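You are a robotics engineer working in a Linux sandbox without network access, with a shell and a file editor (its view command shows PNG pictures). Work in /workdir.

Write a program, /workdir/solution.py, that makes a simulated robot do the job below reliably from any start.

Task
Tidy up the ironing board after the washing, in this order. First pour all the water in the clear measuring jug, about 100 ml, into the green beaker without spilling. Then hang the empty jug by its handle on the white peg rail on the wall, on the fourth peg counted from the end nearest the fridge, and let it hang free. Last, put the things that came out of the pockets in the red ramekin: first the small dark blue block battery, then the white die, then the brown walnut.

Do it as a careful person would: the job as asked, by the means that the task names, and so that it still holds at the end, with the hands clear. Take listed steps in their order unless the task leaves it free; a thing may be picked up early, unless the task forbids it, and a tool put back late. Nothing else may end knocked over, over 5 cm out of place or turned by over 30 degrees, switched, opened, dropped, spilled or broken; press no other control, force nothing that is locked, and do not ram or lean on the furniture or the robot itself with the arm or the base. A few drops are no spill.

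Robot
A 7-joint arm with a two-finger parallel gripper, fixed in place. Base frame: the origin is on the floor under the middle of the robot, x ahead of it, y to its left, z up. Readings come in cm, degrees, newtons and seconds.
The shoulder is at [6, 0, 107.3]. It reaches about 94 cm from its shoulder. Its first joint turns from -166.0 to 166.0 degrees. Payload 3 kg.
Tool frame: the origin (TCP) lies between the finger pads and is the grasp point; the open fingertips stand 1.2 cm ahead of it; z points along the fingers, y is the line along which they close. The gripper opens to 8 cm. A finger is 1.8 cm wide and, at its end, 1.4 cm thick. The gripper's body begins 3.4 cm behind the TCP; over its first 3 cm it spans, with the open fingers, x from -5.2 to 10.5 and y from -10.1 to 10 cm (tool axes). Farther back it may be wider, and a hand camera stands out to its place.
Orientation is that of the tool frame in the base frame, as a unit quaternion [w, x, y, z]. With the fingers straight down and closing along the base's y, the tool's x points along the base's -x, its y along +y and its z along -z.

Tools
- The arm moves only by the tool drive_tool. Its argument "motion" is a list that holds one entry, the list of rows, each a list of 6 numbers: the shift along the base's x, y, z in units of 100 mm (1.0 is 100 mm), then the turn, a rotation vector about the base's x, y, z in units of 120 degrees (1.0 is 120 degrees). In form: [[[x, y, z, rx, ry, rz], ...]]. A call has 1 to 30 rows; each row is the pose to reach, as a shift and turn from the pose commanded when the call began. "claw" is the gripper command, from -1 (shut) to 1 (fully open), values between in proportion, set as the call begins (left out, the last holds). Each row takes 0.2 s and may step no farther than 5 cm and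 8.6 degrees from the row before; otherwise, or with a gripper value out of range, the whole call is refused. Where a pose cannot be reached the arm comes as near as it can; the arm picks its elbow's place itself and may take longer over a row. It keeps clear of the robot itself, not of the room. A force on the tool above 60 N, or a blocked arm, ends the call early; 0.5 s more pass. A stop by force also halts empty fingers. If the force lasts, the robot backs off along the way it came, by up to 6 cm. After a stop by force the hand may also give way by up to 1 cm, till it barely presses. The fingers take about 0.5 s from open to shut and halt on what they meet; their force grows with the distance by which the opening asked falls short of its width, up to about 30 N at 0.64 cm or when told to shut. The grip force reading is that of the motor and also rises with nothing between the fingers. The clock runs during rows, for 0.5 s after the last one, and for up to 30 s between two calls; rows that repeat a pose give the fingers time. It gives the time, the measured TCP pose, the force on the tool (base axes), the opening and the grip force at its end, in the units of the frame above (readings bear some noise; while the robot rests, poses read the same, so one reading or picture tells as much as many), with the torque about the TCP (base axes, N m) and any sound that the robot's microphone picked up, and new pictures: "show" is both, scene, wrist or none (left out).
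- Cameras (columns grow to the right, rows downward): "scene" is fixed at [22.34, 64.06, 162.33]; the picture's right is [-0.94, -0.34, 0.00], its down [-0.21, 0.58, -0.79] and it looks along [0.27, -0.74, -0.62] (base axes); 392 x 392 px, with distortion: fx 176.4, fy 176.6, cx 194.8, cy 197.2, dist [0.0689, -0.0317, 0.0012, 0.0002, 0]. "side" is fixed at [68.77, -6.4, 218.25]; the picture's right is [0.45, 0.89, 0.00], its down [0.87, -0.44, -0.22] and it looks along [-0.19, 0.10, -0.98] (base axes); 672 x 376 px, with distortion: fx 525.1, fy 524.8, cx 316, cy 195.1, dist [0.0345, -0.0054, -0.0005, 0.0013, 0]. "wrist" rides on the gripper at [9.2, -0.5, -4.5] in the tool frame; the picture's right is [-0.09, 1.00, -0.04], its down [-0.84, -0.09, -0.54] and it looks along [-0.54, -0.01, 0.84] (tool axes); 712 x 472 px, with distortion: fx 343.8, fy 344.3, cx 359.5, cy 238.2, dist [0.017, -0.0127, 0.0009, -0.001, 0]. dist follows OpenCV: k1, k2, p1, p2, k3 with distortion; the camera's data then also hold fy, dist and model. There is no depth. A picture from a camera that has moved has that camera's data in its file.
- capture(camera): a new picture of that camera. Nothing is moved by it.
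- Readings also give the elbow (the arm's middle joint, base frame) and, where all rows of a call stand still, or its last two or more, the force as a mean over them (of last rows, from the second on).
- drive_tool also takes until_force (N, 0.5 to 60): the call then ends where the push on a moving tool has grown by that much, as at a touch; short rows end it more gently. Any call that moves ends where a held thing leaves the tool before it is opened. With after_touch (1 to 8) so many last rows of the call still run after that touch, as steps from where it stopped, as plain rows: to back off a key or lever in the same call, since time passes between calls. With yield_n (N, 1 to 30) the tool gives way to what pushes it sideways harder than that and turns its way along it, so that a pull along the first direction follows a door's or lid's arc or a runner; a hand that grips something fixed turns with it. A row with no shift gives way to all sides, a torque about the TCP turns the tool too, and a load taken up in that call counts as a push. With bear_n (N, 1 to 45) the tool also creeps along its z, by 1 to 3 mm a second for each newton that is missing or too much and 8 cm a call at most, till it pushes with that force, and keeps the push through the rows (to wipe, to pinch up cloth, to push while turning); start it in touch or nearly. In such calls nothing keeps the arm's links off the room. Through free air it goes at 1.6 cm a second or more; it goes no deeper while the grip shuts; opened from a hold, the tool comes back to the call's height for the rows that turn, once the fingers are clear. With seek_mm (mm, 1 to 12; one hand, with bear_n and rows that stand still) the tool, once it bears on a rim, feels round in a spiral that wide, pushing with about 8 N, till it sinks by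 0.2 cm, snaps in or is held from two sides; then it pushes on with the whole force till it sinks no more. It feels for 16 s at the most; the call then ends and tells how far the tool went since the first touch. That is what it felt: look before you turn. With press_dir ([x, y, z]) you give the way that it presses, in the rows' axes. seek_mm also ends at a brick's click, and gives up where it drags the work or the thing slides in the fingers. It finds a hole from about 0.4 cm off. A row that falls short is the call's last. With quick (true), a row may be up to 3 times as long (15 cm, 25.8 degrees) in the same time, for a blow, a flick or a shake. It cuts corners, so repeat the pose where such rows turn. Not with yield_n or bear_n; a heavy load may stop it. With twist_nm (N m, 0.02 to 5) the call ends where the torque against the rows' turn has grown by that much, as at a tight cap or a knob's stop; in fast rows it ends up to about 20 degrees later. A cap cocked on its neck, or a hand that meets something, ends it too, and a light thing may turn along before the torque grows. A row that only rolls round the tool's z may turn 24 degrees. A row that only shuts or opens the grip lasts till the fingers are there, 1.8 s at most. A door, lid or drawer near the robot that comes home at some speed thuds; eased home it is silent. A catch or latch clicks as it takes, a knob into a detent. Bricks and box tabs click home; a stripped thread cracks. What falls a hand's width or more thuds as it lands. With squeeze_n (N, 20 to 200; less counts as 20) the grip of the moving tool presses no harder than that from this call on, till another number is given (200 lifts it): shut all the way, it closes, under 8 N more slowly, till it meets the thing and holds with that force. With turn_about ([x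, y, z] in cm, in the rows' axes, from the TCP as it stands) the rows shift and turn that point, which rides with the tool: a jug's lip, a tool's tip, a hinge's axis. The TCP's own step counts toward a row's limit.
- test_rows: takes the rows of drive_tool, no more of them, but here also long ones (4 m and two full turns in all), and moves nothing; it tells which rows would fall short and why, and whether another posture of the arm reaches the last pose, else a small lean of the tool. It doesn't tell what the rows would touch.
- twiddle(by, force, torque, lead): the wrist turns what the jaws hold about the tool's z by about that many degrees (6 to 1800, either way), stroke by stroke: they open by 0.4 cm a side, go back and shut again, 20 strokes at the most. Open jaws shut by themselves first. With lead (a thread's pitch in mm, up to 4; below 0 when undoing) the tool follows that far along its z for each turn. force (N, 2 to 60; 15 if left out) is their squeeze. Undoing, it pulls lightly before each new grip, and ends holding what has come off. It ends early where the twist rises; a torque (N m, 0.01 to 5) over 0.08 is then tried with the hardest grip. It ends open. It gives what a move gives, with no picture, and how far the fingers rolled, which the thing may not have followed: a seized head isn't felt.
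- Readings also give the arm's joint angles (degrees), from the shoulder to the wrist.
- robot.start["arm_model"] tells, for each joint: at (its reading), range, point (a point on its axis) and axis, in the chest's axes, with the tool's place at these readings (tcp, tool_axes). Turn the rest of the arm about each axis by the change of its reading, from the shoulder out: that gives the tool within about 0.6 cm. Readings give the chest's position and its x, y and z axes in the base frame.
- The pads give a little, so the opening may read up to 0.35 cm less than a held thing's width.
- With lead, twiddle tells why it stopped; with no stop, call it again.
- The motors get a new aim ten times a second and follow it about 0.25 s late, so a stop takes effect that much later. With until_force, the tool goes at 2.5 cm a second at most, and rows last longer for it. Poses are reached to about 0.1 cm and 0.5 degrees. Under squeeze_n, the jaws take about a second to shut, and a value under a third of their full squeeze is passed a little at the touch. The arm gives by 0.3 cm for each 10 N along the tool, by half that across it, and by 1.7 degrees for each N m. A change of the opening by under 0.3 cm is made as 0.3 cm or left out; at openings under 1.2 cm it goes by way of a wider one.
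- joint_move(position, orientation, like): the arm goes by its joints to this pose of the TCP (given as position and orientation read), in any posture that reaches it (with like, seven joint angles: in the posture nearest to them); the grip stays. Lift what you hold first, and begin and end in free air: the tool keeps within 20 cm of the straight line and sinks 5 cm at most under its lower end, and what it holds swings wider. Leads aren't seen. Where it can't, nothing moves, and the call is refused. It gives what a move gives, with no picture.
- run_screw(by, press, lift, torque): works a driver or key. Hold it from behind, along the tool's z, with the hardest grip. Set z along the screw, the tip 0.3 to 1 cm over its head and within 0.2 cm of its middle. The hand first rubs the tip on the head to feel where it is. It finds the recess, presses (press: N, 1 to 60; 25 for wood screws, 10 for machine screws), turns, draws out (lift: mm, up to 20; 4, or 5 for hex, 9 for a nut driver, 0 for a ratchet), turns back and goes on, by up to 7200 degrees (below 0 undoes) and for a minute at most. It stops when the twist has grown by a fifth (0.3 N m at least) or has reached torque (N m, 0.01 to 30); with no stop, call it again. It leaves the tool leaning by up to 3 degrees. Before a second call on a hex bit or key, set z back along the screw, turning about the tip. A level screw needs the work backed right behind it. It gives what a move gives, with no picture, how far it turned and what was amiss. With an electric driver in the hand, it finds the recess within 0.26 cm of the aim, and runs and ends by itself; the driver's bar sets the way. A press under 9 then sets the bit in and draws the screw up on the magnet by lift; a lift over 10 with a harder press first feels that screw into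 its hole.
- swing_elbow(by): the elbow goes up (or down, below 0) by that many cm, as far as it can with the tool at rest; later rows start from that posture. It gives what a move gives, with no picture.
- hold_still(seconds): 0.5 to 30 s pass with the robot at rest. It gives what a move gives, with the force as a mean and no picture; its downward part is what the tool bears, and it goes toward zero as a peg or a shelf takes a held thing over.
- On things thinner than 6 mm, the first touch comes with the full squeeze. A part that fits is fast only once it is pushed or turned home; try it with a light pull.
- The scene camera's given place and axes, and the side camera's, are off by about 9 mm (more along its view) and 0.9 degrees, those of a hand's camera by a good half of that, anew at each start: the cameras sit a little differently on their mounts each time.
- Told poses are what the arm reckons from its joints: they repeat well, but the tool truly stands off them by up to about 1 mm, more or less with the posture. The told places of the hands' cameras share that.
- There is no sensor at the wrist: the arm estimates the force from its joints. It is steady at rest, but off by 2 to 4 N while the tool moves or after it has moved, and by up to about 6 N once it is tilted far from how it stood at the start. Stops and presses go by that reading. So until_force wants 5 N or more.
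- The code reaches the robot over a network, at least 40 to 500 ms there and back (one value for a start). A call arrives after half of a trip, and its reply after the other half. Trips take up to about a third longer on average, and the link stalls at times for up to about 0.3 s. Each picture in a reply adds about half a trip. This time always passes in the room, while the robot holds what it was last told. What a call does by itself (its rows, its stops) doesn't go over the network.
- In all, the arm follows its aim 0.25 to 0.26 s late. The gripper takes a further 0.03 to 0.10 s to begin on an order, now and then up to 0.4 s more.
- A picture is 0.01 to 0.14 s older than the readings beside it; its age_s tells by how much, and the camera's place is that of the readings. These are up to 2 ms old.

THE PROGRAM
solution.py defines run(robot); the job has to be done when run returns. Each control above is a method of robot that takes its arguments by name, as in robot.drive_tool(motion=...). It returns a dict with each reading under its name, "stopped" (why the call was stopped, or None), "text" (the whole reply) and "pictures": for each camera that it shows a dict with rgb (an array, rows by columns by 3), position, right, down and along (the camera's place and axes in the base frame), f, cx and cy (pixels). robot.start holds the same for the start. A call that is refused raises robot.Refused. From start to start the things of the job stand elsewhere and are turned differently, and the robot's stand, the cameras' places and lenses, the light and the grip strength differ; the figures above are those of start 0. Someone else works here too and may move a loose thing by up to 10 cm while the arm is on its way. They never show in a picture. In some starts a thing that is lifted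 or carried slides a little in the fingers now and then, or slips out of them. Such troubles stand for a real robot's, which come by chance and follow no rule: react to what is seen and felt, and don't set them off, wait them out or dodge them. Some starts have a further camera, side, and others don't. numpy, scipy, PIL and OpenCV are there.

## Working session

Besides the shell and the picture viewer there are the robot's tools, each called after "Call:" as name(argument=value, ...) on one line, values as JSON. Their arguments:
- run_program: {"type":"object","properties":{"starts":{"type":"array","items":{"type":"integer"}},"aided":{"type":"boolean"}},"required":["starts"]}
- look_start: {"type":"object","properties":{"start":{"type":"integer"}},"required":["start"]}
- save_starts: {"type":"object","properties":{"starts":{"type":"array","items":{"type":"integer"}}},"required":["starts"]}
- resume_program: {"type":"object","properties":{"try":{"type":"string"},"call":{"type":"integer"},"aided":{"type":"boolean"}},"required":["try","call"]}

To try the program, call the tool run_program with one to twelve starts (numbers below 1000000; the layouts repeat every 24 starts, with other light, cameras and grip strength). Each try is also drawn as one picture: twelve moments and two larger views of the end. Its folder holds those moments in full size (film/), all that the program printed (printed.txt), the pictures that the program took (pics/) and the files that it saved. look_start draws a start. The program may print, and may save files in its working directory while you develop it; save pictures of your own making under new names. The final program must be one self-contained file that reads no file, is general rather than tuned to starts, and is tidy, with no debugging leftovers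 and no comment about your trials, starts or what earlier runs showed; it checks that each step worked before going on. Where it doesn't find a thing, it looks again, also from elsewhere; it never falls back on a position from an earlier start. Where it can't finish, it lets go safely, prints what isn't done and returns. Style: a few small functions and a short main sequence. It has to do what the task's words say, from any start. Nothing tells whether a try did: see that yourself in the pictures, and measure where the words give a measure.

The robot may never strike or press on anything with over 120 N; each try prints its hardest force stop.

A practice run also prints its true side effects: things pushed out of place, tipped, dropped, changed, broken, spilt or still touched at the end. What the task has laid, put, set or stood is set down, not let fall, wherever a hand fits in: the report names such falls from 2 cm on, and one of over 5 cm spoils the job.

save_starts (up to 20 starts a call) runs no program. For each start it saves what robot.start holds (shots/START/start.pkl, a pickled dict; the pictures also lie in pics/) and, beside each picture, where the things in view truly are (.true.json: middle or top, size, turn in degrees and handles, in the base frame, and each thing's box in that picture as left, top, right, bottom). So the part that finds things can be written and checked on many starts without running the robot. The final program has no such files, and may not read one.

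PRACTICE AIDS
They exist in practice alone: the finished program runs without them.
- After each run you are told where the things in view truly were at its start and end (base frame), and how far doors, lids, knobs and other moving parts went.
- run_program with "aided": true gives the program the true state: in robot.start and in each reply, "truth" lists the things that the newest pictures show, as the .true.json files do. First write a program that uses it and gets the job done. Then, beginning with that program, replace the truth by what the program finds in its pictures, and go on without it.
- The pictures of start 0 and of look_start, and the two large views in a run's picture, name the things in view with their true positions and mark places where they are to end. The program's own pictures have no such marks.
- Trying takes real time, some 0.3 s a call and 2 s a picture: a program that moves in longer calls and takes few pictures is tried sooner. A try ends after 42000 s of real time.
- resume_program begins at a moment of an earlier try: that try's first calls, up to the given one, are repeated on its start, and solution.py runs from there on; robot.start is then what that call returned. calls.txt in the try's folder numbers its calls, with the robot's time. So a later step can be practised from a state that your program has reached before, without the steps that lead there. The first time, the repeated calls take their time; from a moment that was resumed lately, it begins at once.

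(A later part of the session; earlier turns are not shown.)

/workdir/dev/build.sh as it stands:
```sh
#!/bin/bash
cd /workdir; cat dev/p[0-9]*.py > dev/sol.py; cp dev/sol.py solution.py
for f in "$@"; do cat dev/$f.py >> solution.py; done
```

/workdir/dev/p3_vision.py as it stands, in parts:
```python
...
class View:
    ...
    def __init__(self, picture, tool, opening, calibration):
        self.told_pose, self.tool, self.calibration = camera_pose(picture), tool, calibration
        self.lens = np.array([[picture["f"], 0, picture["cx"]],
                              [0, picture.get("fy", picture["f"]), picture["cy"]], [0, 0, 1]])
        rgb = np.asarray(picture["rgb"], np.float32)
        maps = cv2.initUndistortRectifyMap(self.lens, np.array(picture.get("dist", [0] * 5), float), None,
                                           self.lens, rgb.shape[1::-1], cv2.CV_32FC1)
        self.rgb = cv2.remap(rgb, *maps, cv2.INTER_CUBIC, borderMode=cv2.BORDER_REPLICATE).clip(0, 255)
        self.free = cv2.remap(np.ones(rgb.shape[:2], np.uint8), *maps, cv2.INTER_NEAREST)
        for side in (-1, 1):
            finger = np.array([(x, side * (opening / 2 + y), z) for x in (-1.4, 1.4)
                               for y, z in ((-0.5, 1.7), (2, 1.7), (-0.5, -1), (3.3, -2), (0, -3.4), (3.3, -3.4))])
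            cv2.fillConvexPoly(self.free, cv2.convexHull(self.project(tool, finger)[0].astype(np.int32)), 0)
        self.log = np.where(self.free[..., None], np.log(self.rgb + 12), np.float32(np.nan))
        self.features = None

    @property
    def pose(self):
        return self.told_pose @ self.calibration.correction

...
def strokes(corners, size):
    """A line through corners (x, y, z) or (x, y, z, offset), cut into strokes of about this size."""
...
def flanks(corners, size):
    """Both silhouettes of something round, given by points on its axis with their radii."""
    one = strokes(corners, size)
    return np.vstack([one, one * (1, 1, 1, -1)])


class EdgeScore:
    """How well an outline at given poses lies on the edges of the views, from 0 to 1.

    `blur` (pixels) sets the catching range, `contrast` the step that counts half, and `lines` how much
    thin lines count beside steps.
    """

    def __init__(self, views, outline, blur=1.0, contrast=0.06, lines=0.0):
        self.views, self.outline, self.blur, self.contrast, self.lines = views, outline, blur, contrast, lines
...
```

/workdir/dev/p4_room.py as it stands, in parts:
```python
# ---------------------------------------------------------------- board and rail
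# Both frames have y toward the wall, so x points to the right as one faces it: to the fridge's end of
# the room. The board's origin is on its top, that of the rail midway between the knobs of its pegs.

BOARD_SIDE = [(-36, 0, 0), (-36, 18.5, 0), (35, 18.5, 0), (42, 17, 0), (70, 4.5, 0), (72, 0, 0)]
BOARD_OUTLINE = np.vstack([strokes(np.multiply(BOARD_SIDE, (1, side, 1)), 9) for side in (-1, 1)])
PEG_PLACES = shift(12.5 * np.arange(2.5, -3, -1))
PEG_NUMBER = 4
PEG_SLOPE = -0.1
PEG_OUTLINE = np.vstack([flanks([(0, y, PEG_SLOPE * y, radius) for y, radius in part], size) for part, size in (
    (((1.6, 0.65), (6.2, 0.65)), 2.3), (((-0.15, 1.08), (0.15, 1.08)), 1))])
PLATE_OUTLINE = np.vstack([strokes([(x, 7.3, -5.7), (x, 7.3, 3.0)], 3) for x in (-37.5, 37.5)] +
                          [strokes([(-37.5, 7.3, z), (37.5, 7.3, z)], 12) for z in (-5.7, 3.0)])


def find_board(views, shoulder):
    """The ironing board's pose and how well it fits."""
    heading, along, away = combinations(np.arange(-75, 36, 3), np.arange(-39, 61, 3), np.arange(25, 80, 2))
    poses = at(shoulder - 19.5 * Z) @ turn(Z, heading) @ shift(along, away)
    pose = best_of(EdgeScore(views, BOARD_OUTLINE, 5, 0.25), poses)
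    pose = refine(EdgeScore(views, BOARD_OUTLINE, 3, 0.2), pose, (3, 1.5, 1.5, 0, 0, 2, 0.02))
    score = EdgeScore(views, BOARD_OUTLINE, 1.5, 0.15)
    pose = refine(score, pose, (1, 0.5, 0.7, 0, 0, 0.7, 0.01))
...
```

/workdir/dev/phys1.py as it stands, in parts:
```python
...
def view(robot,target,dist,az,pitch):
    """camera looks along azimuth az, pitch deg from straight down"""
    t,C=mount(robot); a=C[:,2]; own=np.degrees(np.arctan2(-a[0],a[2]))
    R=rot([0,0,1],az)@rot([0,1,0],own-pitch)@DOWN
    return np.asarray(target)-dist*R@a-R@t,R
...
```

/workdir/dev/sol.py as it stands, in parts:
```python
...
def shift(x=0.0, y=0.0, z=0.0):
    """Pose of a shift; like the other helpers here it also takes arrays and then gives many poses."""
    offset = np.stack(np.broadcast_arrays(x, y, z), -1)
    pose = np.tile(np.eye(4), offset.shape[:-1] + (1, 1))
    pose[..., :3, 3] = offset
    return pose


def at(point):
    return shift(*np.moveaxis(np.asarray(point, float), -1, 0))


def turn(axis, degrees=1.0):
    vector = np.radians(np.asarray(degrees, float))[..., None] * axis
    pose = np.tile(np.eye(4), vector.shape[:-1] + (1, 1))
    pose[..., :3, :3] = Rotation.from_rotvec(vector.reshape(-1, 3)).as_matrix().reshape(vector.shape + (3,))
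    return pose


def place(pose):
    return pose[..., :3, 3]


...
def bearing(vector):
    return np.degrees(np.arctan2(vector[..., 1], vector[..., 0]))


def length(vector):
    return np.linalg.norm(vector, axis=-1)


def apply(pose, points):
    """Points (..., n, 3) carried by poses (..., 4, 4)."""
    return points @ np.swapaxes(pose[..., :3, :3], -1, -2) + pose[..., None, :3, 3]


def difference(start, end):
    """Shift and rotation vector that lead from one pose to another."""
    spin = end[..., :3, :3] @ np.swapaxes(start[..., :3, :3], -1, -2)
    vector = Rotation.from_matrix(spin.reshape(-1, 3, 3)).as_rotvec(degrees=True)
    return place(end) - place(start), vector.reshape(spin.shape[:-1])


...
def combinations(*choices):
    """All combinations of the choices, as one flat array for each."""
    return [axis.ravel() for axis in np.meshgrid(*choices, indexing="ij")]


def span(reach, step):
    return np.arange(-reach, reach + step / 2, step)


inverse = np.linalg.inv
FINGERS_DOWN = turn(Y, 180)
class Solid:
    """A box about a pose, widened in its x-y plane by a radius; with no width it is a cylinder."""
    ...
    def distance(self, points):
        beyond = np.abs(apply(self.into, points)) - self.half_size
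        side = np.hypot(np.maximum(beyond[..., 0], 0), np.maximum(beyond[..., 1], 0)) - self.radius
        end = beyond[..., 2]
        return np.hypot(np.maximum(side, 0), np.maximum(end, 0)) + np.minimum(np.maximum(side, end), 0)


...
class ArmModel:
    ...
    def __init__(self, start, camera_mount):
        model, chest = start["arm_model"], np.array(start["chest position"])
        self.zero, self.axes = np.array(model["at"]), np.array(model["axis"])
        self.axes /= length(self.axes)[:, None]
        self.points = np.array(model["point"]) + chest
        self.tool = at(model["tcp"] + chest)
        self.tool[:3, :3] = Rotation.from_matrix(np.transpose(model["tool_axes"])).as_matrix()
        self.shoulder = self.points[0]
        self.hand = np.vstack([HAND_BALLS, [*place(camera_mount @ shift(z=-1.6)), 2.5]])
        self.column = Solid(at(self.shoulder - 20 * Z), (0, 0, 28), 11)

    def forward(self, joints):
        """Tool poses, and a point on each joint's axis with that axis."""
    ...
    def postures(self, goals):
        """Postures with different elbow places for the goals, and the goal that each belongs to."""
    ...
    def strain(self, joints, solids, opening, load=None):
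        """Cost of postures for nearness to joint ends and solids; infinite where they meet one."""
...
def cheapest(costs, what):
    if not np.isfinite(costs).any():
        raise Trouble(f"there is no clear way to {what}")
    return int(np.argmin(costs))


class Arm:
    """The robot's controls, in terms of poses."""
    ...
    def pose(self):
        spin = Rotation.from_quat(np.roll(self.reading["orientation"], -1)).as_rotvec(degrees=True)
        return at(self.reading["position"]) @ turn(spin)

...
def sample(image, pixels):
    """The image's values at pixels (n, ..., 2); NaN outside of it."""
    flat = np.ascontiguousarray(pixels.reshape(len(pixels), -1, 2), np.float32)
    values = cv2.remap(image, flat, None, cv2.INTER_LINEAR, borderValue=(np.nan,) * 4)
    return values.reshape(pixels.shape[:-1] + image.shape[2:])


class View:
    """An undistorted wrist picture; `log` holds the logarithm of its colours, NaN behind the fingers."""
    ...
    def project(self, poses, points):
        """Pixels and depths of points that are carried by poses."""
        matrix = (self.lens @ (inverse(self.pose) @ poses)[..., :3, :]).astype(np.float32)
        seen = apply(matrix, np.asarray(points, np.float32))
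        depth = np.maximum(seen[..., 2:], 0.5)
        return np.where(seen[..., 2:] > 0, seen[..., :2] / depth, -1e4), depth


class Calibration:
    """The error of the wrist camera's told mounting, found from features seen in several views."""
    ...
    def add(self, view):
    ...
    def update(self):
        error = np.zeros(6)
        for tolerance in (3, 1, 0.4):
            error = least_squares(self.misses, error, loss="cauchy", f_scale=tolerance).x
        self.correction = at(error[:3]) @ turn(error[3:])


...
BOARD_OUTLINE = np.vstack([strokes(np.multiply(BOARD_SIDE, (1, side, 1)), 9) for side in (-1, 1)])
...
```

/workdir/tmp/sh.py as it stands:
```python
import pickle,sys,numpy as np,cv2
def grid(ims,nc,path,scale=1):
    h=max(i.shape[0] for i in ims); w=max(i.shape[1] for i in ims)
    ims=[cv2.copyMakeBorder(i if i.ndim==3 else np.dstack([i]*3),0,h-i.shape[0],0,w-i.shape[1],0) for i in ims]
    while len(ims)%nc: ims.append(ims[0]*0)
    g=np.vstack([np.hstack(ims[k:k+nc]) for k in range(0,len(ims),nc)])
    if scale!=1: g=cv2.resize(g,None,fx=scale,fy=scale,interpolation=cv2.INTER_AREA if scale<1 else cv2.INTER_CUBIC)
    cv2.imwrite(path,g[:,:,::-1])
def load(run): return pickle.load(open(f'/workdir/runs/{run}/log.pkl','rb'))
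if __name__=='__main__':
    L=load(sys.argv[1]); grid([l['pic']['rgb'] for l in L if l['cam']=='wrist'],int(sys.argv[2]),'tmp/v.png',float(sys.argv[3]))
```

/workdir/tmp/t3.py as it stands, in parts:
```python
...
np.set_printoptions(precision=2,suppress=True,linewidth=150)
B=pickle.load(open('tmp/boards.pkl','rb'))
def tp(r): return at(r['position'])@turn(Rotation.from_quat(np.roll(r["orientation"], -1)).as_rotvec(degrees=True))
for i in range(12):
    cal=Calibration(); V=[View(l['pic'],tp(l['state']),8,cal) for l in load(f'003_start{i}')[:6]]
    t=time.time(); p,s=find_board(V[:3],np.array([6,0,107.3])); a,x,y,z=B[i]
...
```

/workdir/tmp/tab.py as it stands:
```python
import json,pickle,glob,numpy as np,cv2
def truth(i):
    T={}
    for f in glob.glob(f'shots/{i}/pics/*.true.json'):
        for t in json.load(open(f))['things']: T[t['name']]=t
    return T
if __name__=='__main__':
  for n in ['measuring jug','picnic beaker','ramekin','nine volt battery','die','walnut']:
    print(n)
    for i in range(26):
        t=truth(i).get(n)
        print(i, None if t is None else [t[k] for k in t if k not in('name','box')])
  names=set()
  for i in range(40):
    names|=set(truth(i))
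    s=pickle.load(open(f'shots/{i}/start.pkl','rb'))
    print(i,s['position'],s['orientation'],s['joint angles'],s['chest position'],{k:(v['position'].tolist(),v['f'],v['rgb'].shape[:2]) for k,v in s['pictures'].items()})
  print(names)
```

View /workdir/tmp/v.png

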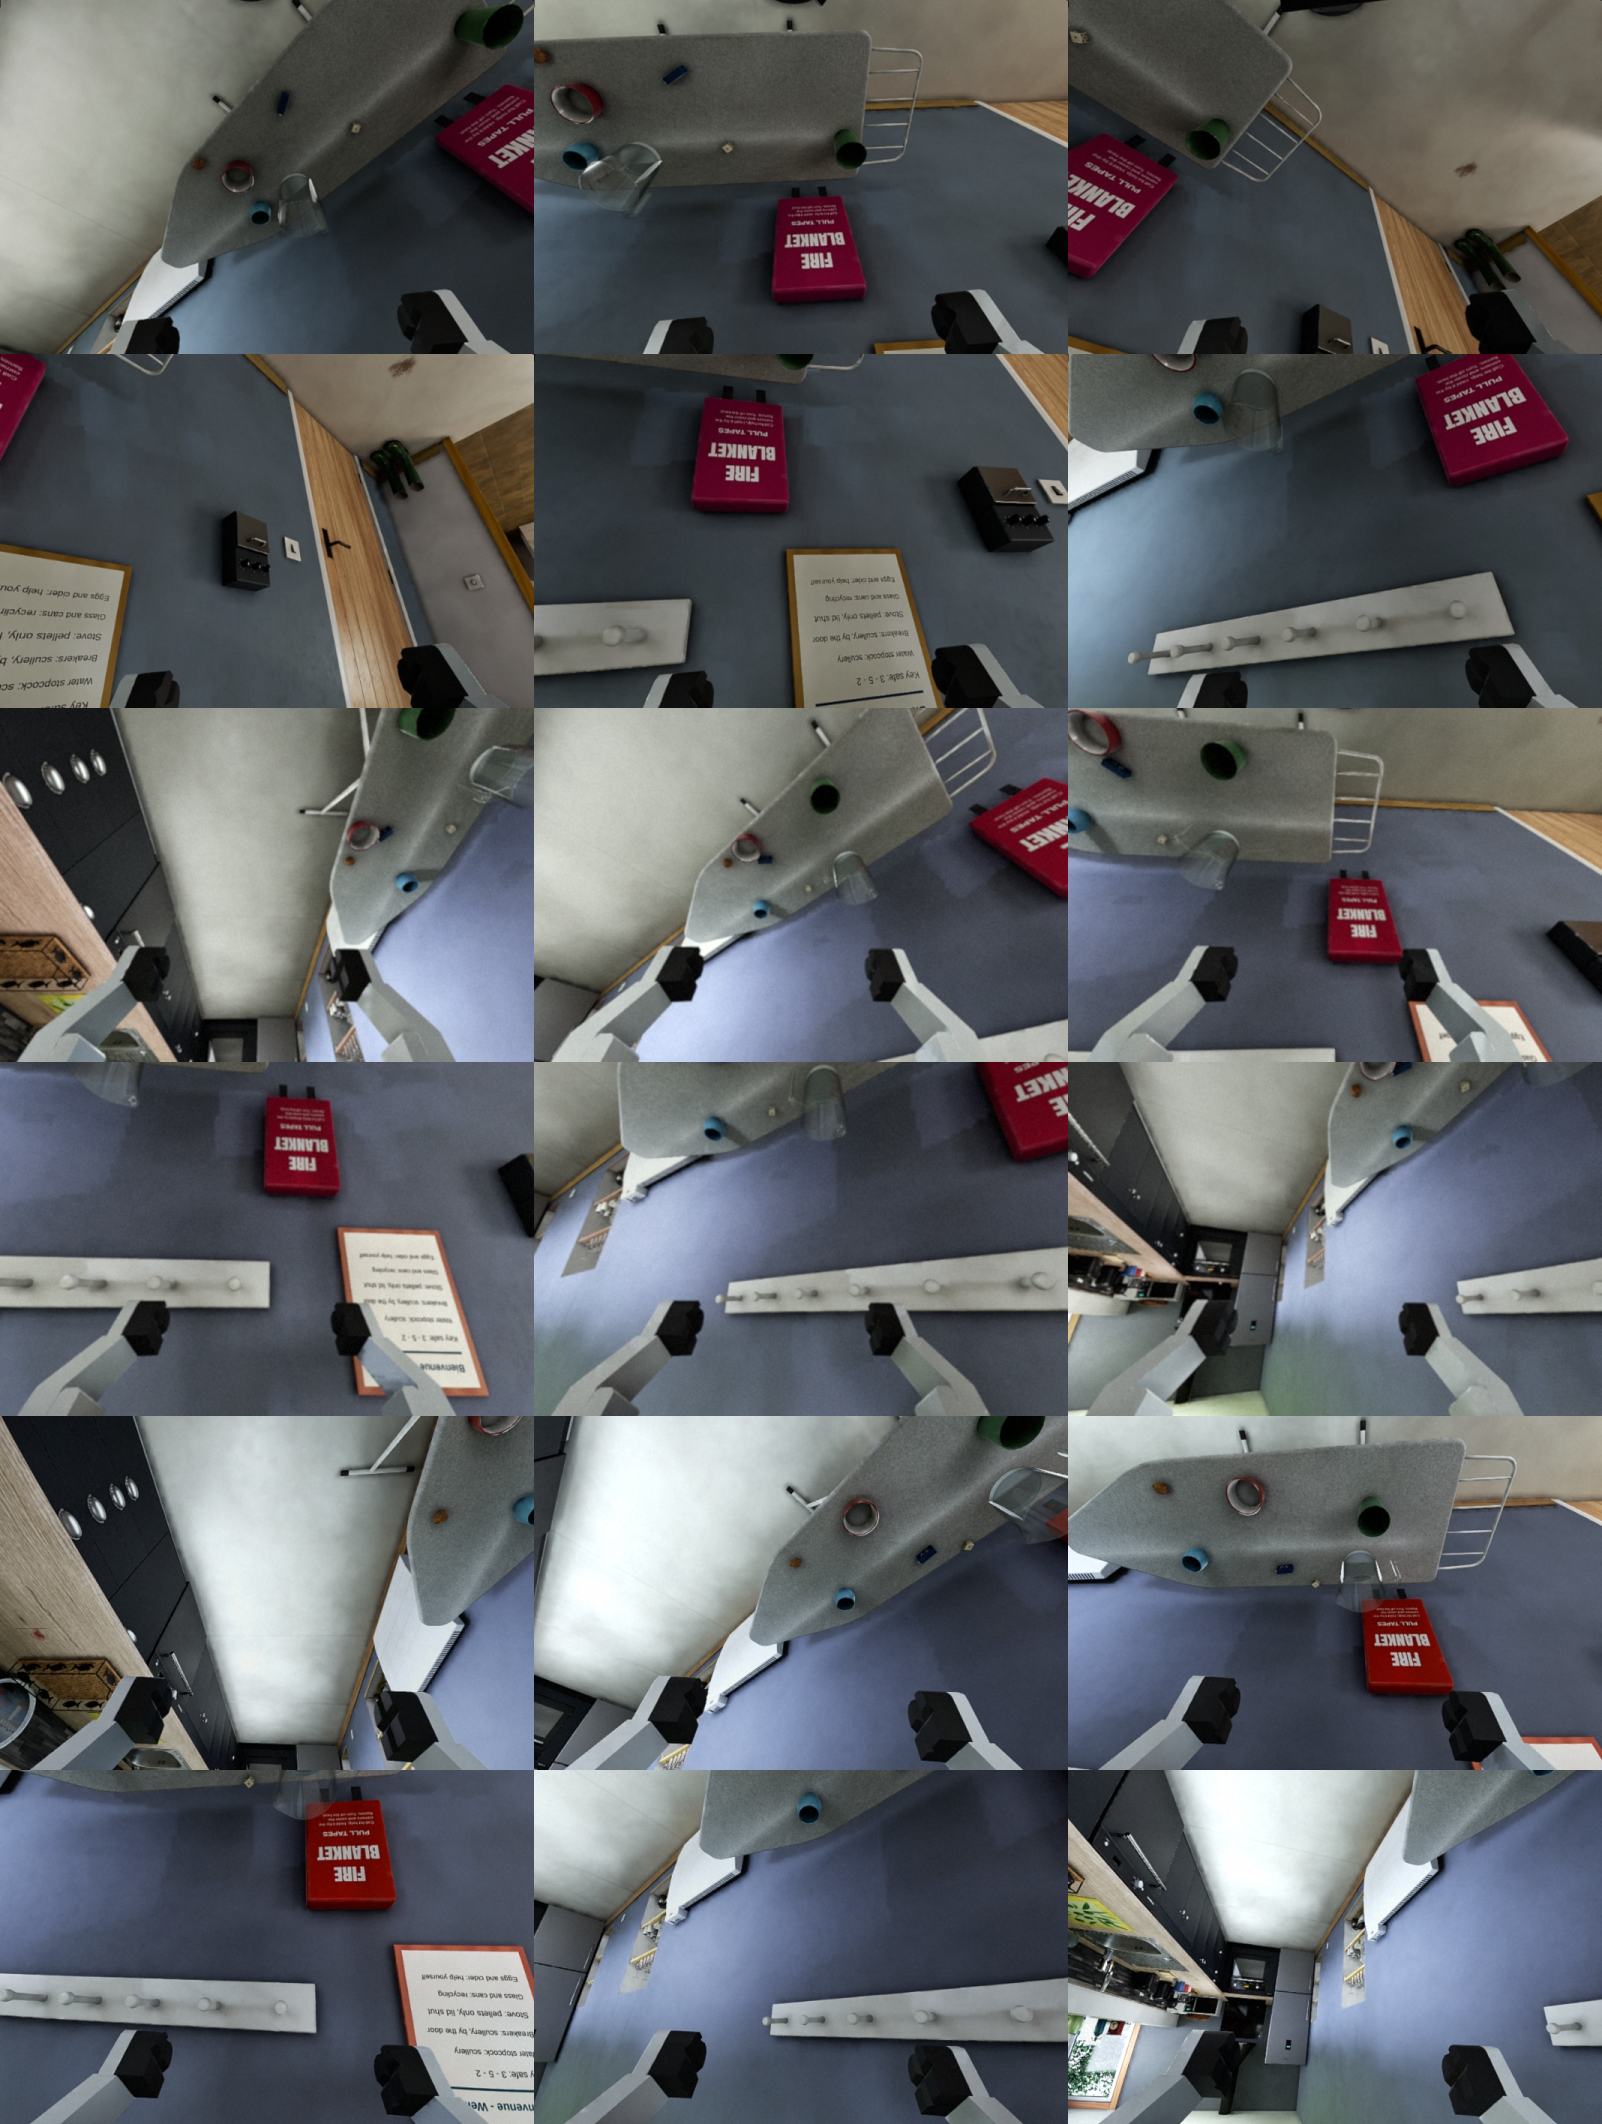

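View /workdir/start0/pics/000_scene.png

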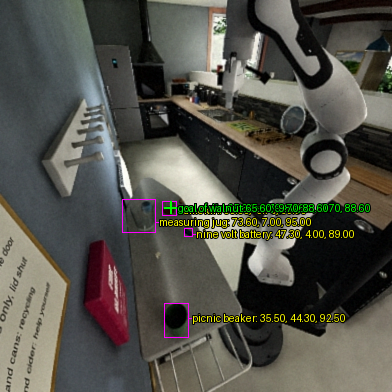

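```bash
cd /workdir && cat > tmp/t4.py <<'EOF'
import sys,time; sys.path[:0]=['tmp','dev']
from sol import *
from sh import *
np.set_printoptions(precision=2,suppress=True,linewidth=150)
B=pickle.load(open('tmp/boards.pkl','rb'))
def tp(r): return at(r['position'])@turn(Rotation.from_quat(np.roll(r["orientation"], -1)).as_rotvec(degrees=True))
ims=[]
for i,ks in ((6,(1,2)),(4,(1,2)),(0,(0,1)),(8,(1,2))):
    L=load(f'003_start{i}')
    cal=Calibration(); V=[View(l['pic'],tp(l['state']),8,cal) for l in L[:6]]
    t=time.time()
    for v in V: cal.add(v)
    cal.update(); print(i,difference(np.eye(4),cal.correction),time.time()-t,sum(len(m[2]) for m in cal.matches))
    a,x,y,z=B[i]
    F=shift(x,y,z)@turn(Z,a)@shift(5.3,-16.2)
    s=6
    gx,gy=np.meshgrid(np.arange(-55,85,1/s),np.arange(30,-30,-1/s))
    for k in ks:
        px=V[k].project(F,np.stack([gx,gy,0*gx],-1).reshape(-1,3))[0].reshape(*gx.shape,2)
        im=np.nan_to_num(sample(V[k].rgb,px)); im=np.clip(im*1.3,0,255).astype(np.uint8)
        for u in range(-50,85,10): cv2.line(im,((u+55)*s,0),((u+55)*s,6),(255,255,0)); cv2.putText(im,str(u),((u+55)*s-8,18),0,.35,(255,255,0))
        for p in BOARD_OUTLINE.reshape(-1,4): cv2.circle(im,(int((p[0]+55)*s),int((30-p[1])*s)),1,(255,255,0),-1)
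        ims.append(im)
grid(ims,2,'tmp/v.png')
EOF
python3 tmp/t4.py
```

```text
6 (array([ 0.  , -0.03,  0.33]), array([ 0.11, -0.57,  0.58])) 0.5268266201019287 192
4 (array([ 0.52,  0.11, -0.85]), array([-0.49, -0.65, -0.36])) 0.47764015197753906 240
0 (array([ 0.47, -0.06,  0.39]), array([-0.04, -0.2 ,  0.61])) 0.44779443740844727 539
8 (array([-0.25,  0.04,  0.09]), array([-0.32,  0.13, -0.13])) 0.46631765365600586 219
```

View /workdir/tmp/v.png

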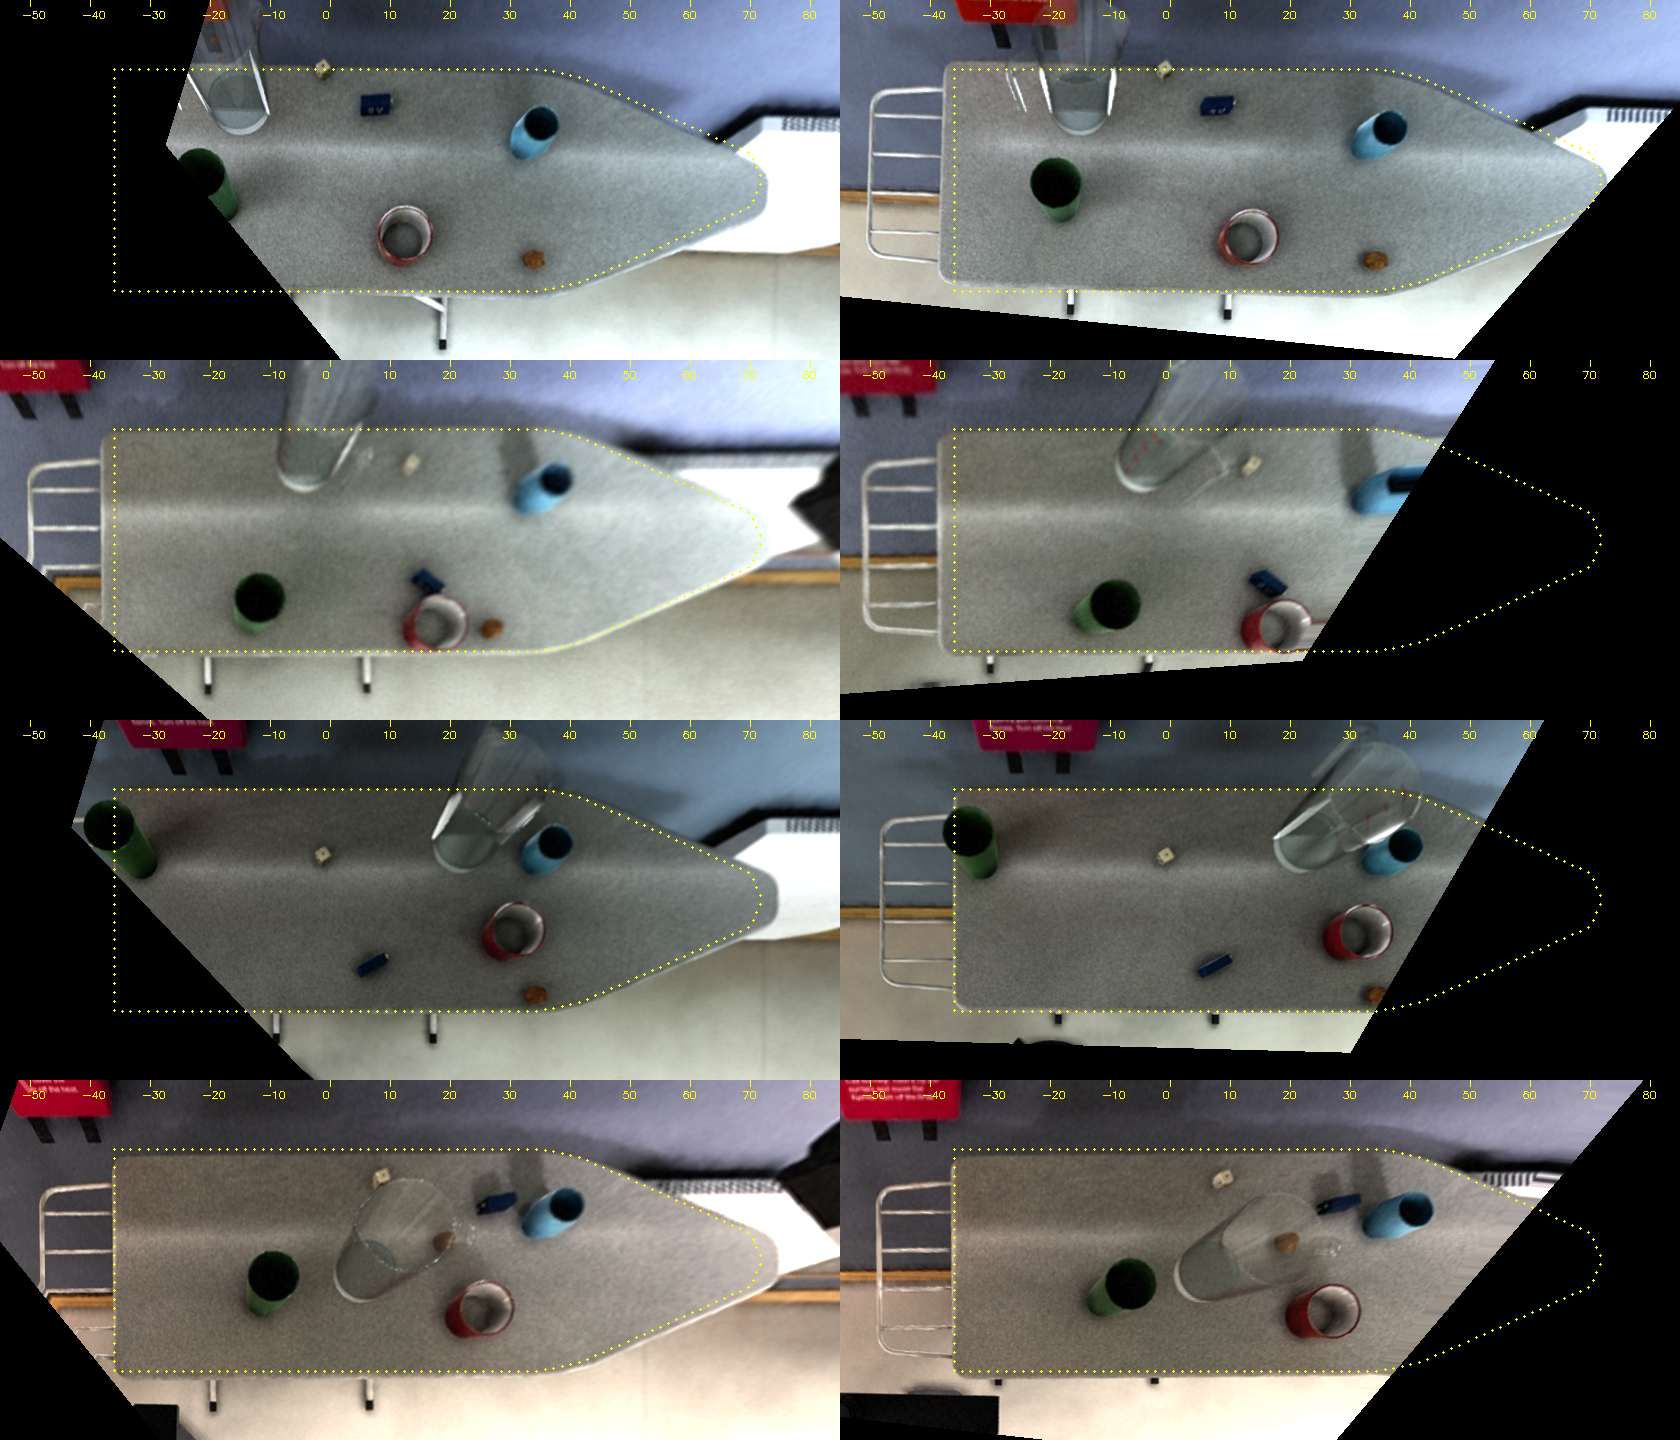

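```bash
cd /workdir && python3 - <<'EOF'
import re
s=open('dev/p3_vision.py').read()
i=s.index('class EdgeScore:')
s=s[:i]+'''class Shape:
    """What a thing looks like.

    `contrast` is the step in brightness that counts half as an edge, `lines` how much thin lines count
    beside steps, and `body` a solid that hides the strokes behind it.
    """

    def __init__(self, parts, contrast, lines=0.0, body=None):
        self.outline, self.contrast, self.lines, self.body = np.vstack(parts), contrast, lines, body

    def pixels(self, view, poses):
        """Where the strokes lie in a view, and their normals there."""
        form = (len(poses), *self.outline.shape[:2], -1)
        pixels, depth = (part.reshape(form) for part in view.project(poses, self.outline[..., :3].reshape(-1, 3)))
        normal = (pixels[:, :, -1:] - pixels[:, :, :1])[..., ::-1] * np.float32([1, -1])
        normal /= length(normal)[..., None] + 1e-6
        if self.outline[..., 3].any():
            aside = ((pixels[:, :, 3:4] - view.lens[:2, 2]) * normal).sum(-1, keepdims=True)
            pixels = pixels + normal * (np.hypot(view.lens[0, 0], aside) * self.outline[..., 3:] / depth)
        return pixels, normal

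    def edges(self, view, poses, blur):
        """The strength, from 0 to 1, of the edge under each stroke; NaN where it is out of sight."""
        image, (pixels, normal) = view.blurred(blur), self.pixels(view, poses)
        left, right = (sample(image, pixels + side * 1.2 * blur * normal).mean(2) for side in (-1, 1))
        energy = ((left - right) ** 2).mean(-1)
        if self.lines:
            energy += self.lines * ((left + right - 2 * sample(image, pixels).mean(2)) ** 2).mean(-1)
        if self.body:
            middles = self.outline[..., :3].mean(1)
            sight = place(inverse(poses) @ view.pose)[:, None] - middles
            hidden = self.body.distance(middles + 0.3 * sight / length(sight)[..., None]) < -0.005
            energy[hidden & ~self.outline[:, 0, 3].astype(bool)] = np.nan
        return np.sqrt(energy) / (np.sqrt(energy) + self.contrast)

    def score(self, views, poses, blur=1.0):
        """How well the outline at each pose lies on the views' edges; `blur` (pixels) is the catching range."""
        scores = []
        for first in range(0, len(poses), 1000):
            each = np.hstack([self.edges(view, poses[first:first + 1000], blur) for view in views])
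            scores.append(np.nansum(each, 1) / (0.8 * np.isfinite(each).sum(1) + 0.2 * each.shape[1]))
        return np.concatenate(scores)

    def refine(self, views, pose, spread, blur, rounds=6, count=100):
        """Climb to the best pose nearby. `spread`: along x, y, z, about x, y, z, and in size (a fraction)."""
        random, middle = np.random.default_rng(0), np.zeros(7)
        for _ in range(rounds):
            changes = np.vstack([middle, middle + spread * random.standard_normal((count, 7))])
            top = changes[np.argsort(-self.score(views, pose @ changed(changes), blur))[:count // 10]]
            middle, spread = top[:count // 20].mean(0), 0.75 * top.std(0) + 0.25 * spread
        return pose @ changed(middle[None])[0]

    def fit(self, views, guesses, spread, blurs=(3, 2, 1), peaks=3):
        """The best pose, refined from coarse to fine out of the best distinct guesses, and its score."""
        guesses, poses = np.reshape(guesses, (-1, 4, 4)), []
        scores, marks = self.score(views, guesses, blurs[0]), apply(guesses, self.outline[::4, 0, :3])
        while len(poses) < peaks and scores.max() >= 0:
            best = np.argmax(scores)
            poses.append(guesses[best])
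            scores[length(marks - marks[best]).max(1) <= 3 * max(spread[:3])] = -1
        for blur in blurs[1:]:
            poses = [self.refine(views, pose, np.multiply(spread, blur / blurs[1]), blur) for pose in poses]
        scores = self.score(views, np.array(poses), blurs[-1])
        return poses[np.argmax(scores)], scores.max()


def changed(changes):
    poses = at(changes[:, :3]) @ turn(changes[:, 3:6])
    poses[:, :3, :3] *= 1 + changes[:, 6, None, None]
    return poses


def size_of(pose):
    return length(pose[:3, 0])


def rigid(pose):
    """A fitted pose without its change of size."""
    return pose @ np.diag([1 / size_of(pose)] * 3 + [1])


'''
s=s.replace('''        self.features = None

''','''        self.features, self.blurs = None, {}

    def blurred(self, blur):
        if blur not in self.blurs:
            self.blurs[blur] = cv2.GaussianBlur(self.log, (2 * int(1.5 * blur + 0.5) + 1,) * 2, 0.7 * blur)
        return self.blurs[blur]

''')
open('dev/p3_vision.py','w').write(s)
open('dev/p4_room.py','w').write('''# ---------------------------------------------------------------- board and rail
# Both frames have y toward the wall, so x points to the right as one faces it: to the fridge's end of
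# the room. The board's origin is on its top, that of the rail midway between the knobs of its pegs.

BOARD_SIDE = [(-37, 0, 0), (-37, 17.5, 0), (-35.5, 18.9, 0), (33.5, 18.9, 0), (41, 17.3, 0), (72, 4.5, 0),
              (73.5, 2, 0), (73.5, 0, 0)]
BOARD = Shape([strokes(np.multiply(BOARD_SIDE, (1, side, 1)), 9) for side in (-1, 1)], 0.15)
PEG_PLACES = shift(12.5 * np.arange(2.5, -3, -1))
PEG_NUMBER = 4
PEG_SLOPE = -0.1
PEG = Shape([flanks([(0, y, PEG_SLOPE * y, radius) for y, radius in part], size) for part, size in (
    (((1.6, 0.65), (6.2, 0.65)), 2.3), (((-0.15, 1.08), (0.15, 1.08)), 1))], 0.08)


def find_board(views, shoulder):
    """The ironing board's pose and how well it fits."""
    heading, along, away = combinations(np.arange(-75, 36, 3), np.arange(-39, 61, 3), np.arange(25, 80, 2))
    poses = at(shoulder - 19.5 * Z) @ turn(Z, heading) @ shift(along, away)
    return BOARD.fit(views, poses, (2, 1.5, 1.5, 0, 0, 1.5, 0.015), (6, 3, 1.5), 8)


''')
EOF
dev/build.sh; cat > tmp/com.py <<'EOF'
import sys,time,json,glob; sys.path[:0]=['/workdir/tmp','/workdir/dev']
from sol import *
from sh import *
np.set_printoptions(precision=2,suppress=True,linewidth=170)
B=pickle.load(open('/workdir/tmp/boards.pkl','rb'))
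def tp(r): return at(r['position'])@turn(Rotation.from_quat(np.roll(r["orientation"], -1)).as_rotvec(degrees=True))
def start(i): return pickle.load(open(f'/workdir/shots/{i}/start.pkl','rb'))
def draw(view,items,crop=None,size=None,gain=None,dots=True):
    """items: list of (shape,pose); crop: (point, radius_cm)"""
    im=view.rgb; o=np.zeros(2); k=1
    if crop is not None:
        c,d=view.project(np.eye(4),np.array([crop[0]])); r=float(view.lens[0,0]*crop[1]/d[0,0]); o=c[0]-r; k=size/(2*r)
        im=cv2.warpAffine(im,np.array([[k,0,-k*o[0]],[0,k,-k*o[1]]],float),(size,size),flags=cv2.INTER_CUBIC)
    g=gain or 125/np.median(im[im>0]) if (im>0).any() else 1
    im=np.ascontiguousarray(np.clip(im*g,0,255).astype(np.uint8))
    for n,(sh,p) in enumerate(items):
        px,_=sh.pixels(view,p[None]); e=sh.edges(view,p[None],1)[0]
        for st,ee in zip(px[0],e):
            if np.isfinite(ee):
                for q in st[::2]: cv2.circle(im,tuple(((q-o)*k*16).astype(int).tolist()),12,[(255,255,0),(255,0,255),(0,255,255)][n%3],-1,cv2.LINE_AA,4)
    return im
def label(im,t): cv2.putText(im,str(t),(3,13),0,.45,(255,255,255),3); cv2.putText(im,str(t),(3,13),0,.45,(0,0,0),1); return im
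EOF
cat > tmp/t3.py <<'EOF'
from com import *
for i in range(12):
    cal=Calibration(); V=[View(l['pic'],tp(l['state']),8,cal) for l in load(f'003_start{i}')[:6]]
    t=time.time(); p,s=find_board(V[:3],np.array([6,0,107.3])); a,x,y,z=B[i]
    print(i,place(inverse(shift(x,y,z)@turn(Z,a))@p),round(bearing(p[:3,0])-a,1),size_of(p).round(3),s.round(2),round(time.time()-t,1))
from tab import truth
for i in range(24):
    c=start(i)['pictures']['scene']; p=np.array(c['position']); d=np.array(c['along']); q=p+d*(100-p[2])/d[2]
    a,x,y,z=B[i]; F=shift(x,y,z)@turn(Z,a); m=place(F@shift(15,-16)); T=truth(i)
    print(i,'scene aim az',round(bearing(q-[6,0,0])),'board az',round(bearing(m-[6,0,0])),'cam in knob frame',apply(inverse(F),p[None])[0].round(), 'dist',[ (k.split()[-1][:3],round(np.hypot(v['centre'][0]-6,v['centre'][1]))) for k,v in sorted(T.items())])
EOF
python3 tmp/t3.py 2>&1 | tail -40
```

```text
0 [  7.01 -16.05  -0.79] 0.6 1.006 0.43 2.0
1 [  4.72 -16.95   1.35] -0.1 0.99 0.42 2.0
2 [  4.21 -16.42   0.91] -1.0 0.982 0.46 2.1
3 [  5.12 -15.55   0.46] 0.9 1.002 0.55 2.0
4 [  3.54 -16.33  -0.35] 0.9 0.991 0.44 2.1
5 [  4.28 -17.09  -0.07] -0.2 1.009 0.53 2.1
6 [  5.58 -15.85   0.26] -0.9 0.983 0.5 2.2
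7 [  7.5  -16.29  -0.07] 0.3 0.968 0.49 2.2
8 [  4.87 -17.67   0.96] 0.4 0.973 0.55 2.3
9 [  3.65 -13.9   -2.23] 0.1 1.006 0.51 2.1
10 [  3.03 -17.89   0.92] 1.0 1.001 0.6 2.0
11 [  6.53 -15.31  -3.03] -0.6 1.012 0.49 2.0
0 scene aim az -14 board az 10 cam in knob frame [-50.  -7.  75.] dist [('die', 54), ('jug', 68), ('bat', 41), ('bea', 53), ('ram', 60), ('wal', 59)]
1 scene aim az 68 board az 45 cam in knob frame [   1. -109.   75.] dist [('die', 76), ('jug', 44), ('bat', 77), ('bea', 63), ('ram', 70), ('wal', 82)]
2 scene aim az 71 board az 72 cam in knob frame [  19. -129.   75.] dist [('die', 75), ('jug', 36), ('bat', 65), ('bea', 62), ('ram', 59), ('wal', 50)]
3 scene aim az 86 board az 38 cam in knob frame [  -3. -100.   75.] dist [('die', 46), ('jug', 51), ('bat', 66), ('bea', 30), ('ram', 67), ('wal', 75)]
4 scene aim az 86 board az 45 cam in knob frame [   4. -127.   59.] dist [('die', 76), ('jug', 66), ('bat', 65), ('bea', 41), ('ram', 61), ('wal', 69)]
5 scene aim az 40 board az 26 cam in knob frame [  55. -107.   75.] dist [('die', 48), ('jug', 71), ('bat', 49), ('bea', 67), ('ram', 60), ('wal', 76)]
6 scene aim az 71 board az 68 cam in knob frame [  18. -117.   75.] dist [('die', 68), ('jug', 61), ('bat', 65), ('bea', 44), ('ram', 47), ('wal', 61)]
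7 scene aim az 62 board az 43 cam in knob frame [  -5. -126.   59.] dist [('die', 69), ('jug', 61), ('bat', 55), ('bea', 35), ('ram', 80), ('wal', 70)]
8 scene aim az 58 board az 44 cam in knob frame [ -17. -110.   75.] dist [('die', 73), ('jug', 61), ('bat', 83), ('bea', 46), ('ram', 70), ('wal', 72)]
9 scene aim az 42 board az 37 cam in knob frame [ -21. -122.   75.] dist [('die', 83), ('jug', 59), ('bat', 75), ('bea', 39), ('ram', 86), ('wal', 72)]
10 scene aim az 13 board az 32 cam in knob frame [-42. -35.  75.] dist [('die', 74), ('jug', 57), ('bat', 44), ('bea', 59), ('ram', 64), ('wal', 79)]
11 scene aim az 58 board az 52 cam in knob frame [  13. -123.   75.] dist [('die', 64), ('jug', 45), ('bat', 70), ('bea', 43), ('ram', 56), ('wal', 60)]
12 scene aim az 72 board az 34 cam in knob frame [   1. -121.   59.] dist [('die', 87), ('jug', 71), ('bat', 74), ('bea', 39), ('ram', 82), ('wal', 80)]
13 scene aim az 89 board az 53 cam in knob frame [ 92. -97.  59.] dist [('die', 56), ('jug', 51), ('bat', 64), ('bea', 71), ('ram', 48), ('wal', 57)]
14 scene aim az 79 board az 50 cam in knob frame [  11. -108.   59.] dist [('die', 67), ('jug', 36), ('bat', 46), ('bea', 55), ('ram', 66), ('wal', 63)]
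15 scene aim az 80 board az 52 cam in knob frame [  15. -108.   59.] dist [('die', 41), ('jug', 53), ('bat', 67), ('bea', 52), ('ram', 63), ('wal', 81)]
16 scene aim az -103 board az 39 cam in knob frame [   3. -120.   59.] dist [('die', 77), ('jug', 60), ('bat', 54), ('bea', 30), ('ram', 79), ('wal', 78)]
17 scene aim az 55 board az 43 cam in knob frame [ -21. -112.   75.] dist [('die', 87), ('jug', 55), ('bat', 66), ('bea', 58), ('ram', 79), ('wal', 81)]
18 scene aim az 57 board az 44 cam in knob frame [ -36. -110.   75.] dist [('die', 70), ('jug', 54), ('bat', 76), ('bea', 66), ('ram', 76), ('wal', 79)]
19 scene aim az 64 board az 56 cam in knob frame [ -15. -127.   59.] dist [('die', 59), ('jug', 49), ('bat', 37), ('bea', 63), ('ram', 61), ('wal', 68)]
20 scene aim az -15 board az 26 cam in knob frame [-37. -10.  75.] dist [('die', 75), ('jug', 56), ('bat', 42), ('bea', 49), ('ram', 51), ('wal', 62)]
21 scene aim az 57 board az 44 cam in knob frame [  13. -104.   75.] dist [('die', 65), ('jug', 47), ('bat', 60), ('bea', 53), ('ram', 65), ('wal', 64)]
22 scene aim az 53 board az 66 cam in knob frame [-11. -24.  74.] dist [('die', 77), ('jug', 64), ('bat', 52), ('bea', 69), ('ram', 43), ('wal', 50)]
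23 scene aim az 68 board az 39 cam in knob frame [ -35. -112.   75.] dist [('die', 75), ('jug', 66), ('bat', 58), ('bea', 57), ('ram', 84), ('wal', 76)]
```

```bash
cd /workdir
cat >> dev/p4_room.py <<'EOF'
class Room:
    """The arm, and what its camera has found out about the workplace."""

    def __init__(self, robot):
        self.arm, self.calibration = Arm(robot), Calibration()
        self.board, self.things = None, {}
        self.fixtures = {name: [Solid(at(picture["position"]), (0, 0, 5), 7)]
                         for name, picture in robot.start["pictures"].items() if name != "wrist"}

    def solids(self, *but):
        """All that is in the way, but for the named things."""
        return [solid for name, solids in self.fixtures.items() if name not in but for solid in solids]

    def snap(self):
        picture = self.arm.robot.capture(camera="wrist")["pictures"]["wrist"]
        return View(picture, self.arm.pose, self.arm.opening, self.calibration)

    def look(self, target, distance, heading, pitch, roll=None):
        """View a point from about this distance, along this heading, and pitched up from straight down."""
        arm, solids = self.arm, self.solids()
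        stretch, swerve, nod, rolls = combinations((1, 1.25), span(30, 15), span(30, 15), np.arange(0, 360, 45))
        cameras = (at(target) @ turn(Z, heading) @ turn(Y, nod - pitch) @ turn(X, swerve) @
                   shift(z=stretch * distance) @ FINGERS_DOWN @ turn(Z, 90 + rolls))
        wishes = 8 * (stretch - 1) + (swerve ** 2 + nod ** 2) / 200
        wishes = wishes if roll is None else wishes + 3 * (1 - np.cos(np.radians(rolls - roll)))
        index, joints = arm.model.postures(cameras @ inverse(arm.mount))
        costs = wishes[index] + arm.model.strain(joints, solids, arm.opening) + length(joints - arm.joints) / 200
        arm.travel(joints[cheapest(costs, "a viewpoint")], solids)
        return self.snap()


def board_solids(board):
    """The board with its iron rest, and the wall with what hangs on it."""
    return [Solid(board @ shift(12, 0, -3), (62, 19, 3)), Solid(board @ shift(y=42), (200, 20, 200))]


EOF
cat > dev/collect.py <<'EOF'
import pickle,time
def run(robot):
    room=Room(robot); arm=room.arm; log=[]; f=open('log.txt','w'); tag=['sweep']; T={t['name']:t for t in robot.start['truth']}
    def snap():
        r=robot.capture(camera='wrist'); T.update({t['name']:t for t in r['truth']})
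        log.append(dict(tag=tag[0],cam='wrist',pic=r['pictures']['wrist'],truth=dict(T),state={k:v for k,v in arm.reading.items() if k!='pictures'}))
        print(tag[0],arm.reading['t'],round(time.time()-t0),arm.joints,(place(arm.pose@arm.mount)-r['pictures']['wrist']['position']).round(2),file=f,flush=True)
        return View(r['pictures']['wrist'],arm.pose,arm.opening,room.calibration)
    room.snap=snap; t0=time.time()
    tr=arm.travel
    def travel(g,s): tr(g,s); print('   travel err',(arm.joints-g).round(),file=f)
    arm.travel=travel
    try:
        sh=arm.model.shoulder
        room.fixtures['unknown']=[Solid(at(sh),(200,200,-1))] if 0 else []
        V=[room.look(sh+place(turn(Z,a)@shift(55,0,-20)),66,a,28,0) for a in (5,45,85)]
        board,s=find_board(V,sh); board=rigid(board); print('board',s,file=f)
        room.fixtures['board']=board_solids(board); h=bearing(board[:3,1])
        room.fixtures['rail']=[Solid(board@shift(1,21,55),(42,8,8))]
        room.fixtures['things']=[Solid(board@shift(5,0,8),(45,20,9))]
        for u,hh,p,r in ((-18,0,15,0),(-8,90,15,0),(16,-90,15,0),(24,0,15,180)):
            tag[0]='survey'; room.look(place(board@shift(u)),48,h+hh,p,r)
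        tag[0]='rail'; room.look(place(board@shift(1,20,55)),48,h,70,0)
        for hh in (-35,35): room.look(place(board@shift(-5.3,17,56)),27,h+hh,70)
        room.fixtures['things']=[Solid(at(t['centre']),(0,0,t['size'][2]/2+1),max(t['size'][:2])/2) for t in T.values()]+[Solid(board@shift(35,6,3),(0,0,4),5)]
        for n,t in sorted(T.items(),key=lambda kv:bearing(np.array(kv[1]['centre']))):
            tag[0]=n; c=np.array(t['centre']); a=bearing(c-sh); big='jug' in n
            for hh,p in ((-60,35),(60,35),(0,0)):
                if big or p: room.look(c,32 if big else 26,a+hh,p)
    except Exception as e:
        import traceback; traceback.print_exc(file=f); print(repr(e)[:200])
    pickle.dump(log,open('log.pkl','wb'))
EOF
dev/build.sh collect; cat > tmp/mock.py <<'EOF'
from com import *
import sol
from tab import truth
class Mock:
    class Refused(Exception): pass
    def __init__(s,i):
        s.start=start(i); s.start['truth']=list(truth(i).values()); s.arm=Arm(s); s.q=s.arm.joints; s.w=8.; s.n=0
    def read(s):
        p=s.arm.model.forward(s.q[None])[0][0]; s.n+=1
        return {'position':place(p),'orientation':np.roll(Rotation.from_matrix(p[:3,:3]).as_quat(),1),'joint angles':s.q,'grip_width':s.w,'stopped':None,'t':0,'text':'','force':[0,0,0]}
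    def joint_move(s,position,orientation,like): s.q=np.array(like); return s.read()
    def capture(s,camera): return {'pictures':s.start['pictures'],'truth':s.start['truth']}
def trueboard(i): a,x,y,z=B[i%24]; return shift(x,y,z)@turn(Z,a)@shift(5.3,-16.2)
if __name__=='__main__':
    import os; os.chdir('/tmp')
    exec(open('/workdir/dev/collect.py').read(),sol.__dict__)
    for i in map(int,sys.argv[1:]):
        sol.find_board=lambda *a:(trueboard(i),1); t=time.time(); m=Mock(i); sol.run(m); print(i,m.n,time.time()-t)
EOF
python3 tmp/mock.py 0 9 22; cat /tmp/log.txt | grep -v travel | cut -c1-75
```

```text
0 18 1.0667839050292969
9 16 1.0278716087341309
Trouble('there is no clear way to move the arm')
22 14 0.8989806175231934
sweep 0 0 [  4.32 -24.29   0.04  91.45   1.98 123.8    1.5 ] [-19.02  -0.26
sweep 0 0 [ 44.32 -24.29   0.04  91.45   1.98 123.8    1.5 ] [-25.96  14.63
sweep 0 0 [ 84.32 -24.29   0.04  91.45   1.98 123.8    1.5 ] [-40.85  21.57
board 1
survey 0 0 [86.53 13.03 -7.19 77.1  32.2  87.65 70.7 ] [-47.81  59.39  -0.3
survey 0 0 [ 83.89  -2.55  -0.89  98.79 -27.38  71.34 -91.83] [-22.57  54.9
survey 0 1 [67.01  3.46 -9.34 88.21 24.25 84.07 96.5 ] [-23.23  55.46  -0.3
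survey 0 1 [ 26.66 -39.66   8.91 141.62  55.67  52.83  91.76] [-15.17  32.9
rail 0 1 [ 61.3  -20.89   7.49  79.3   18.16  75.12  50.07] [-41.03  37.58 
```

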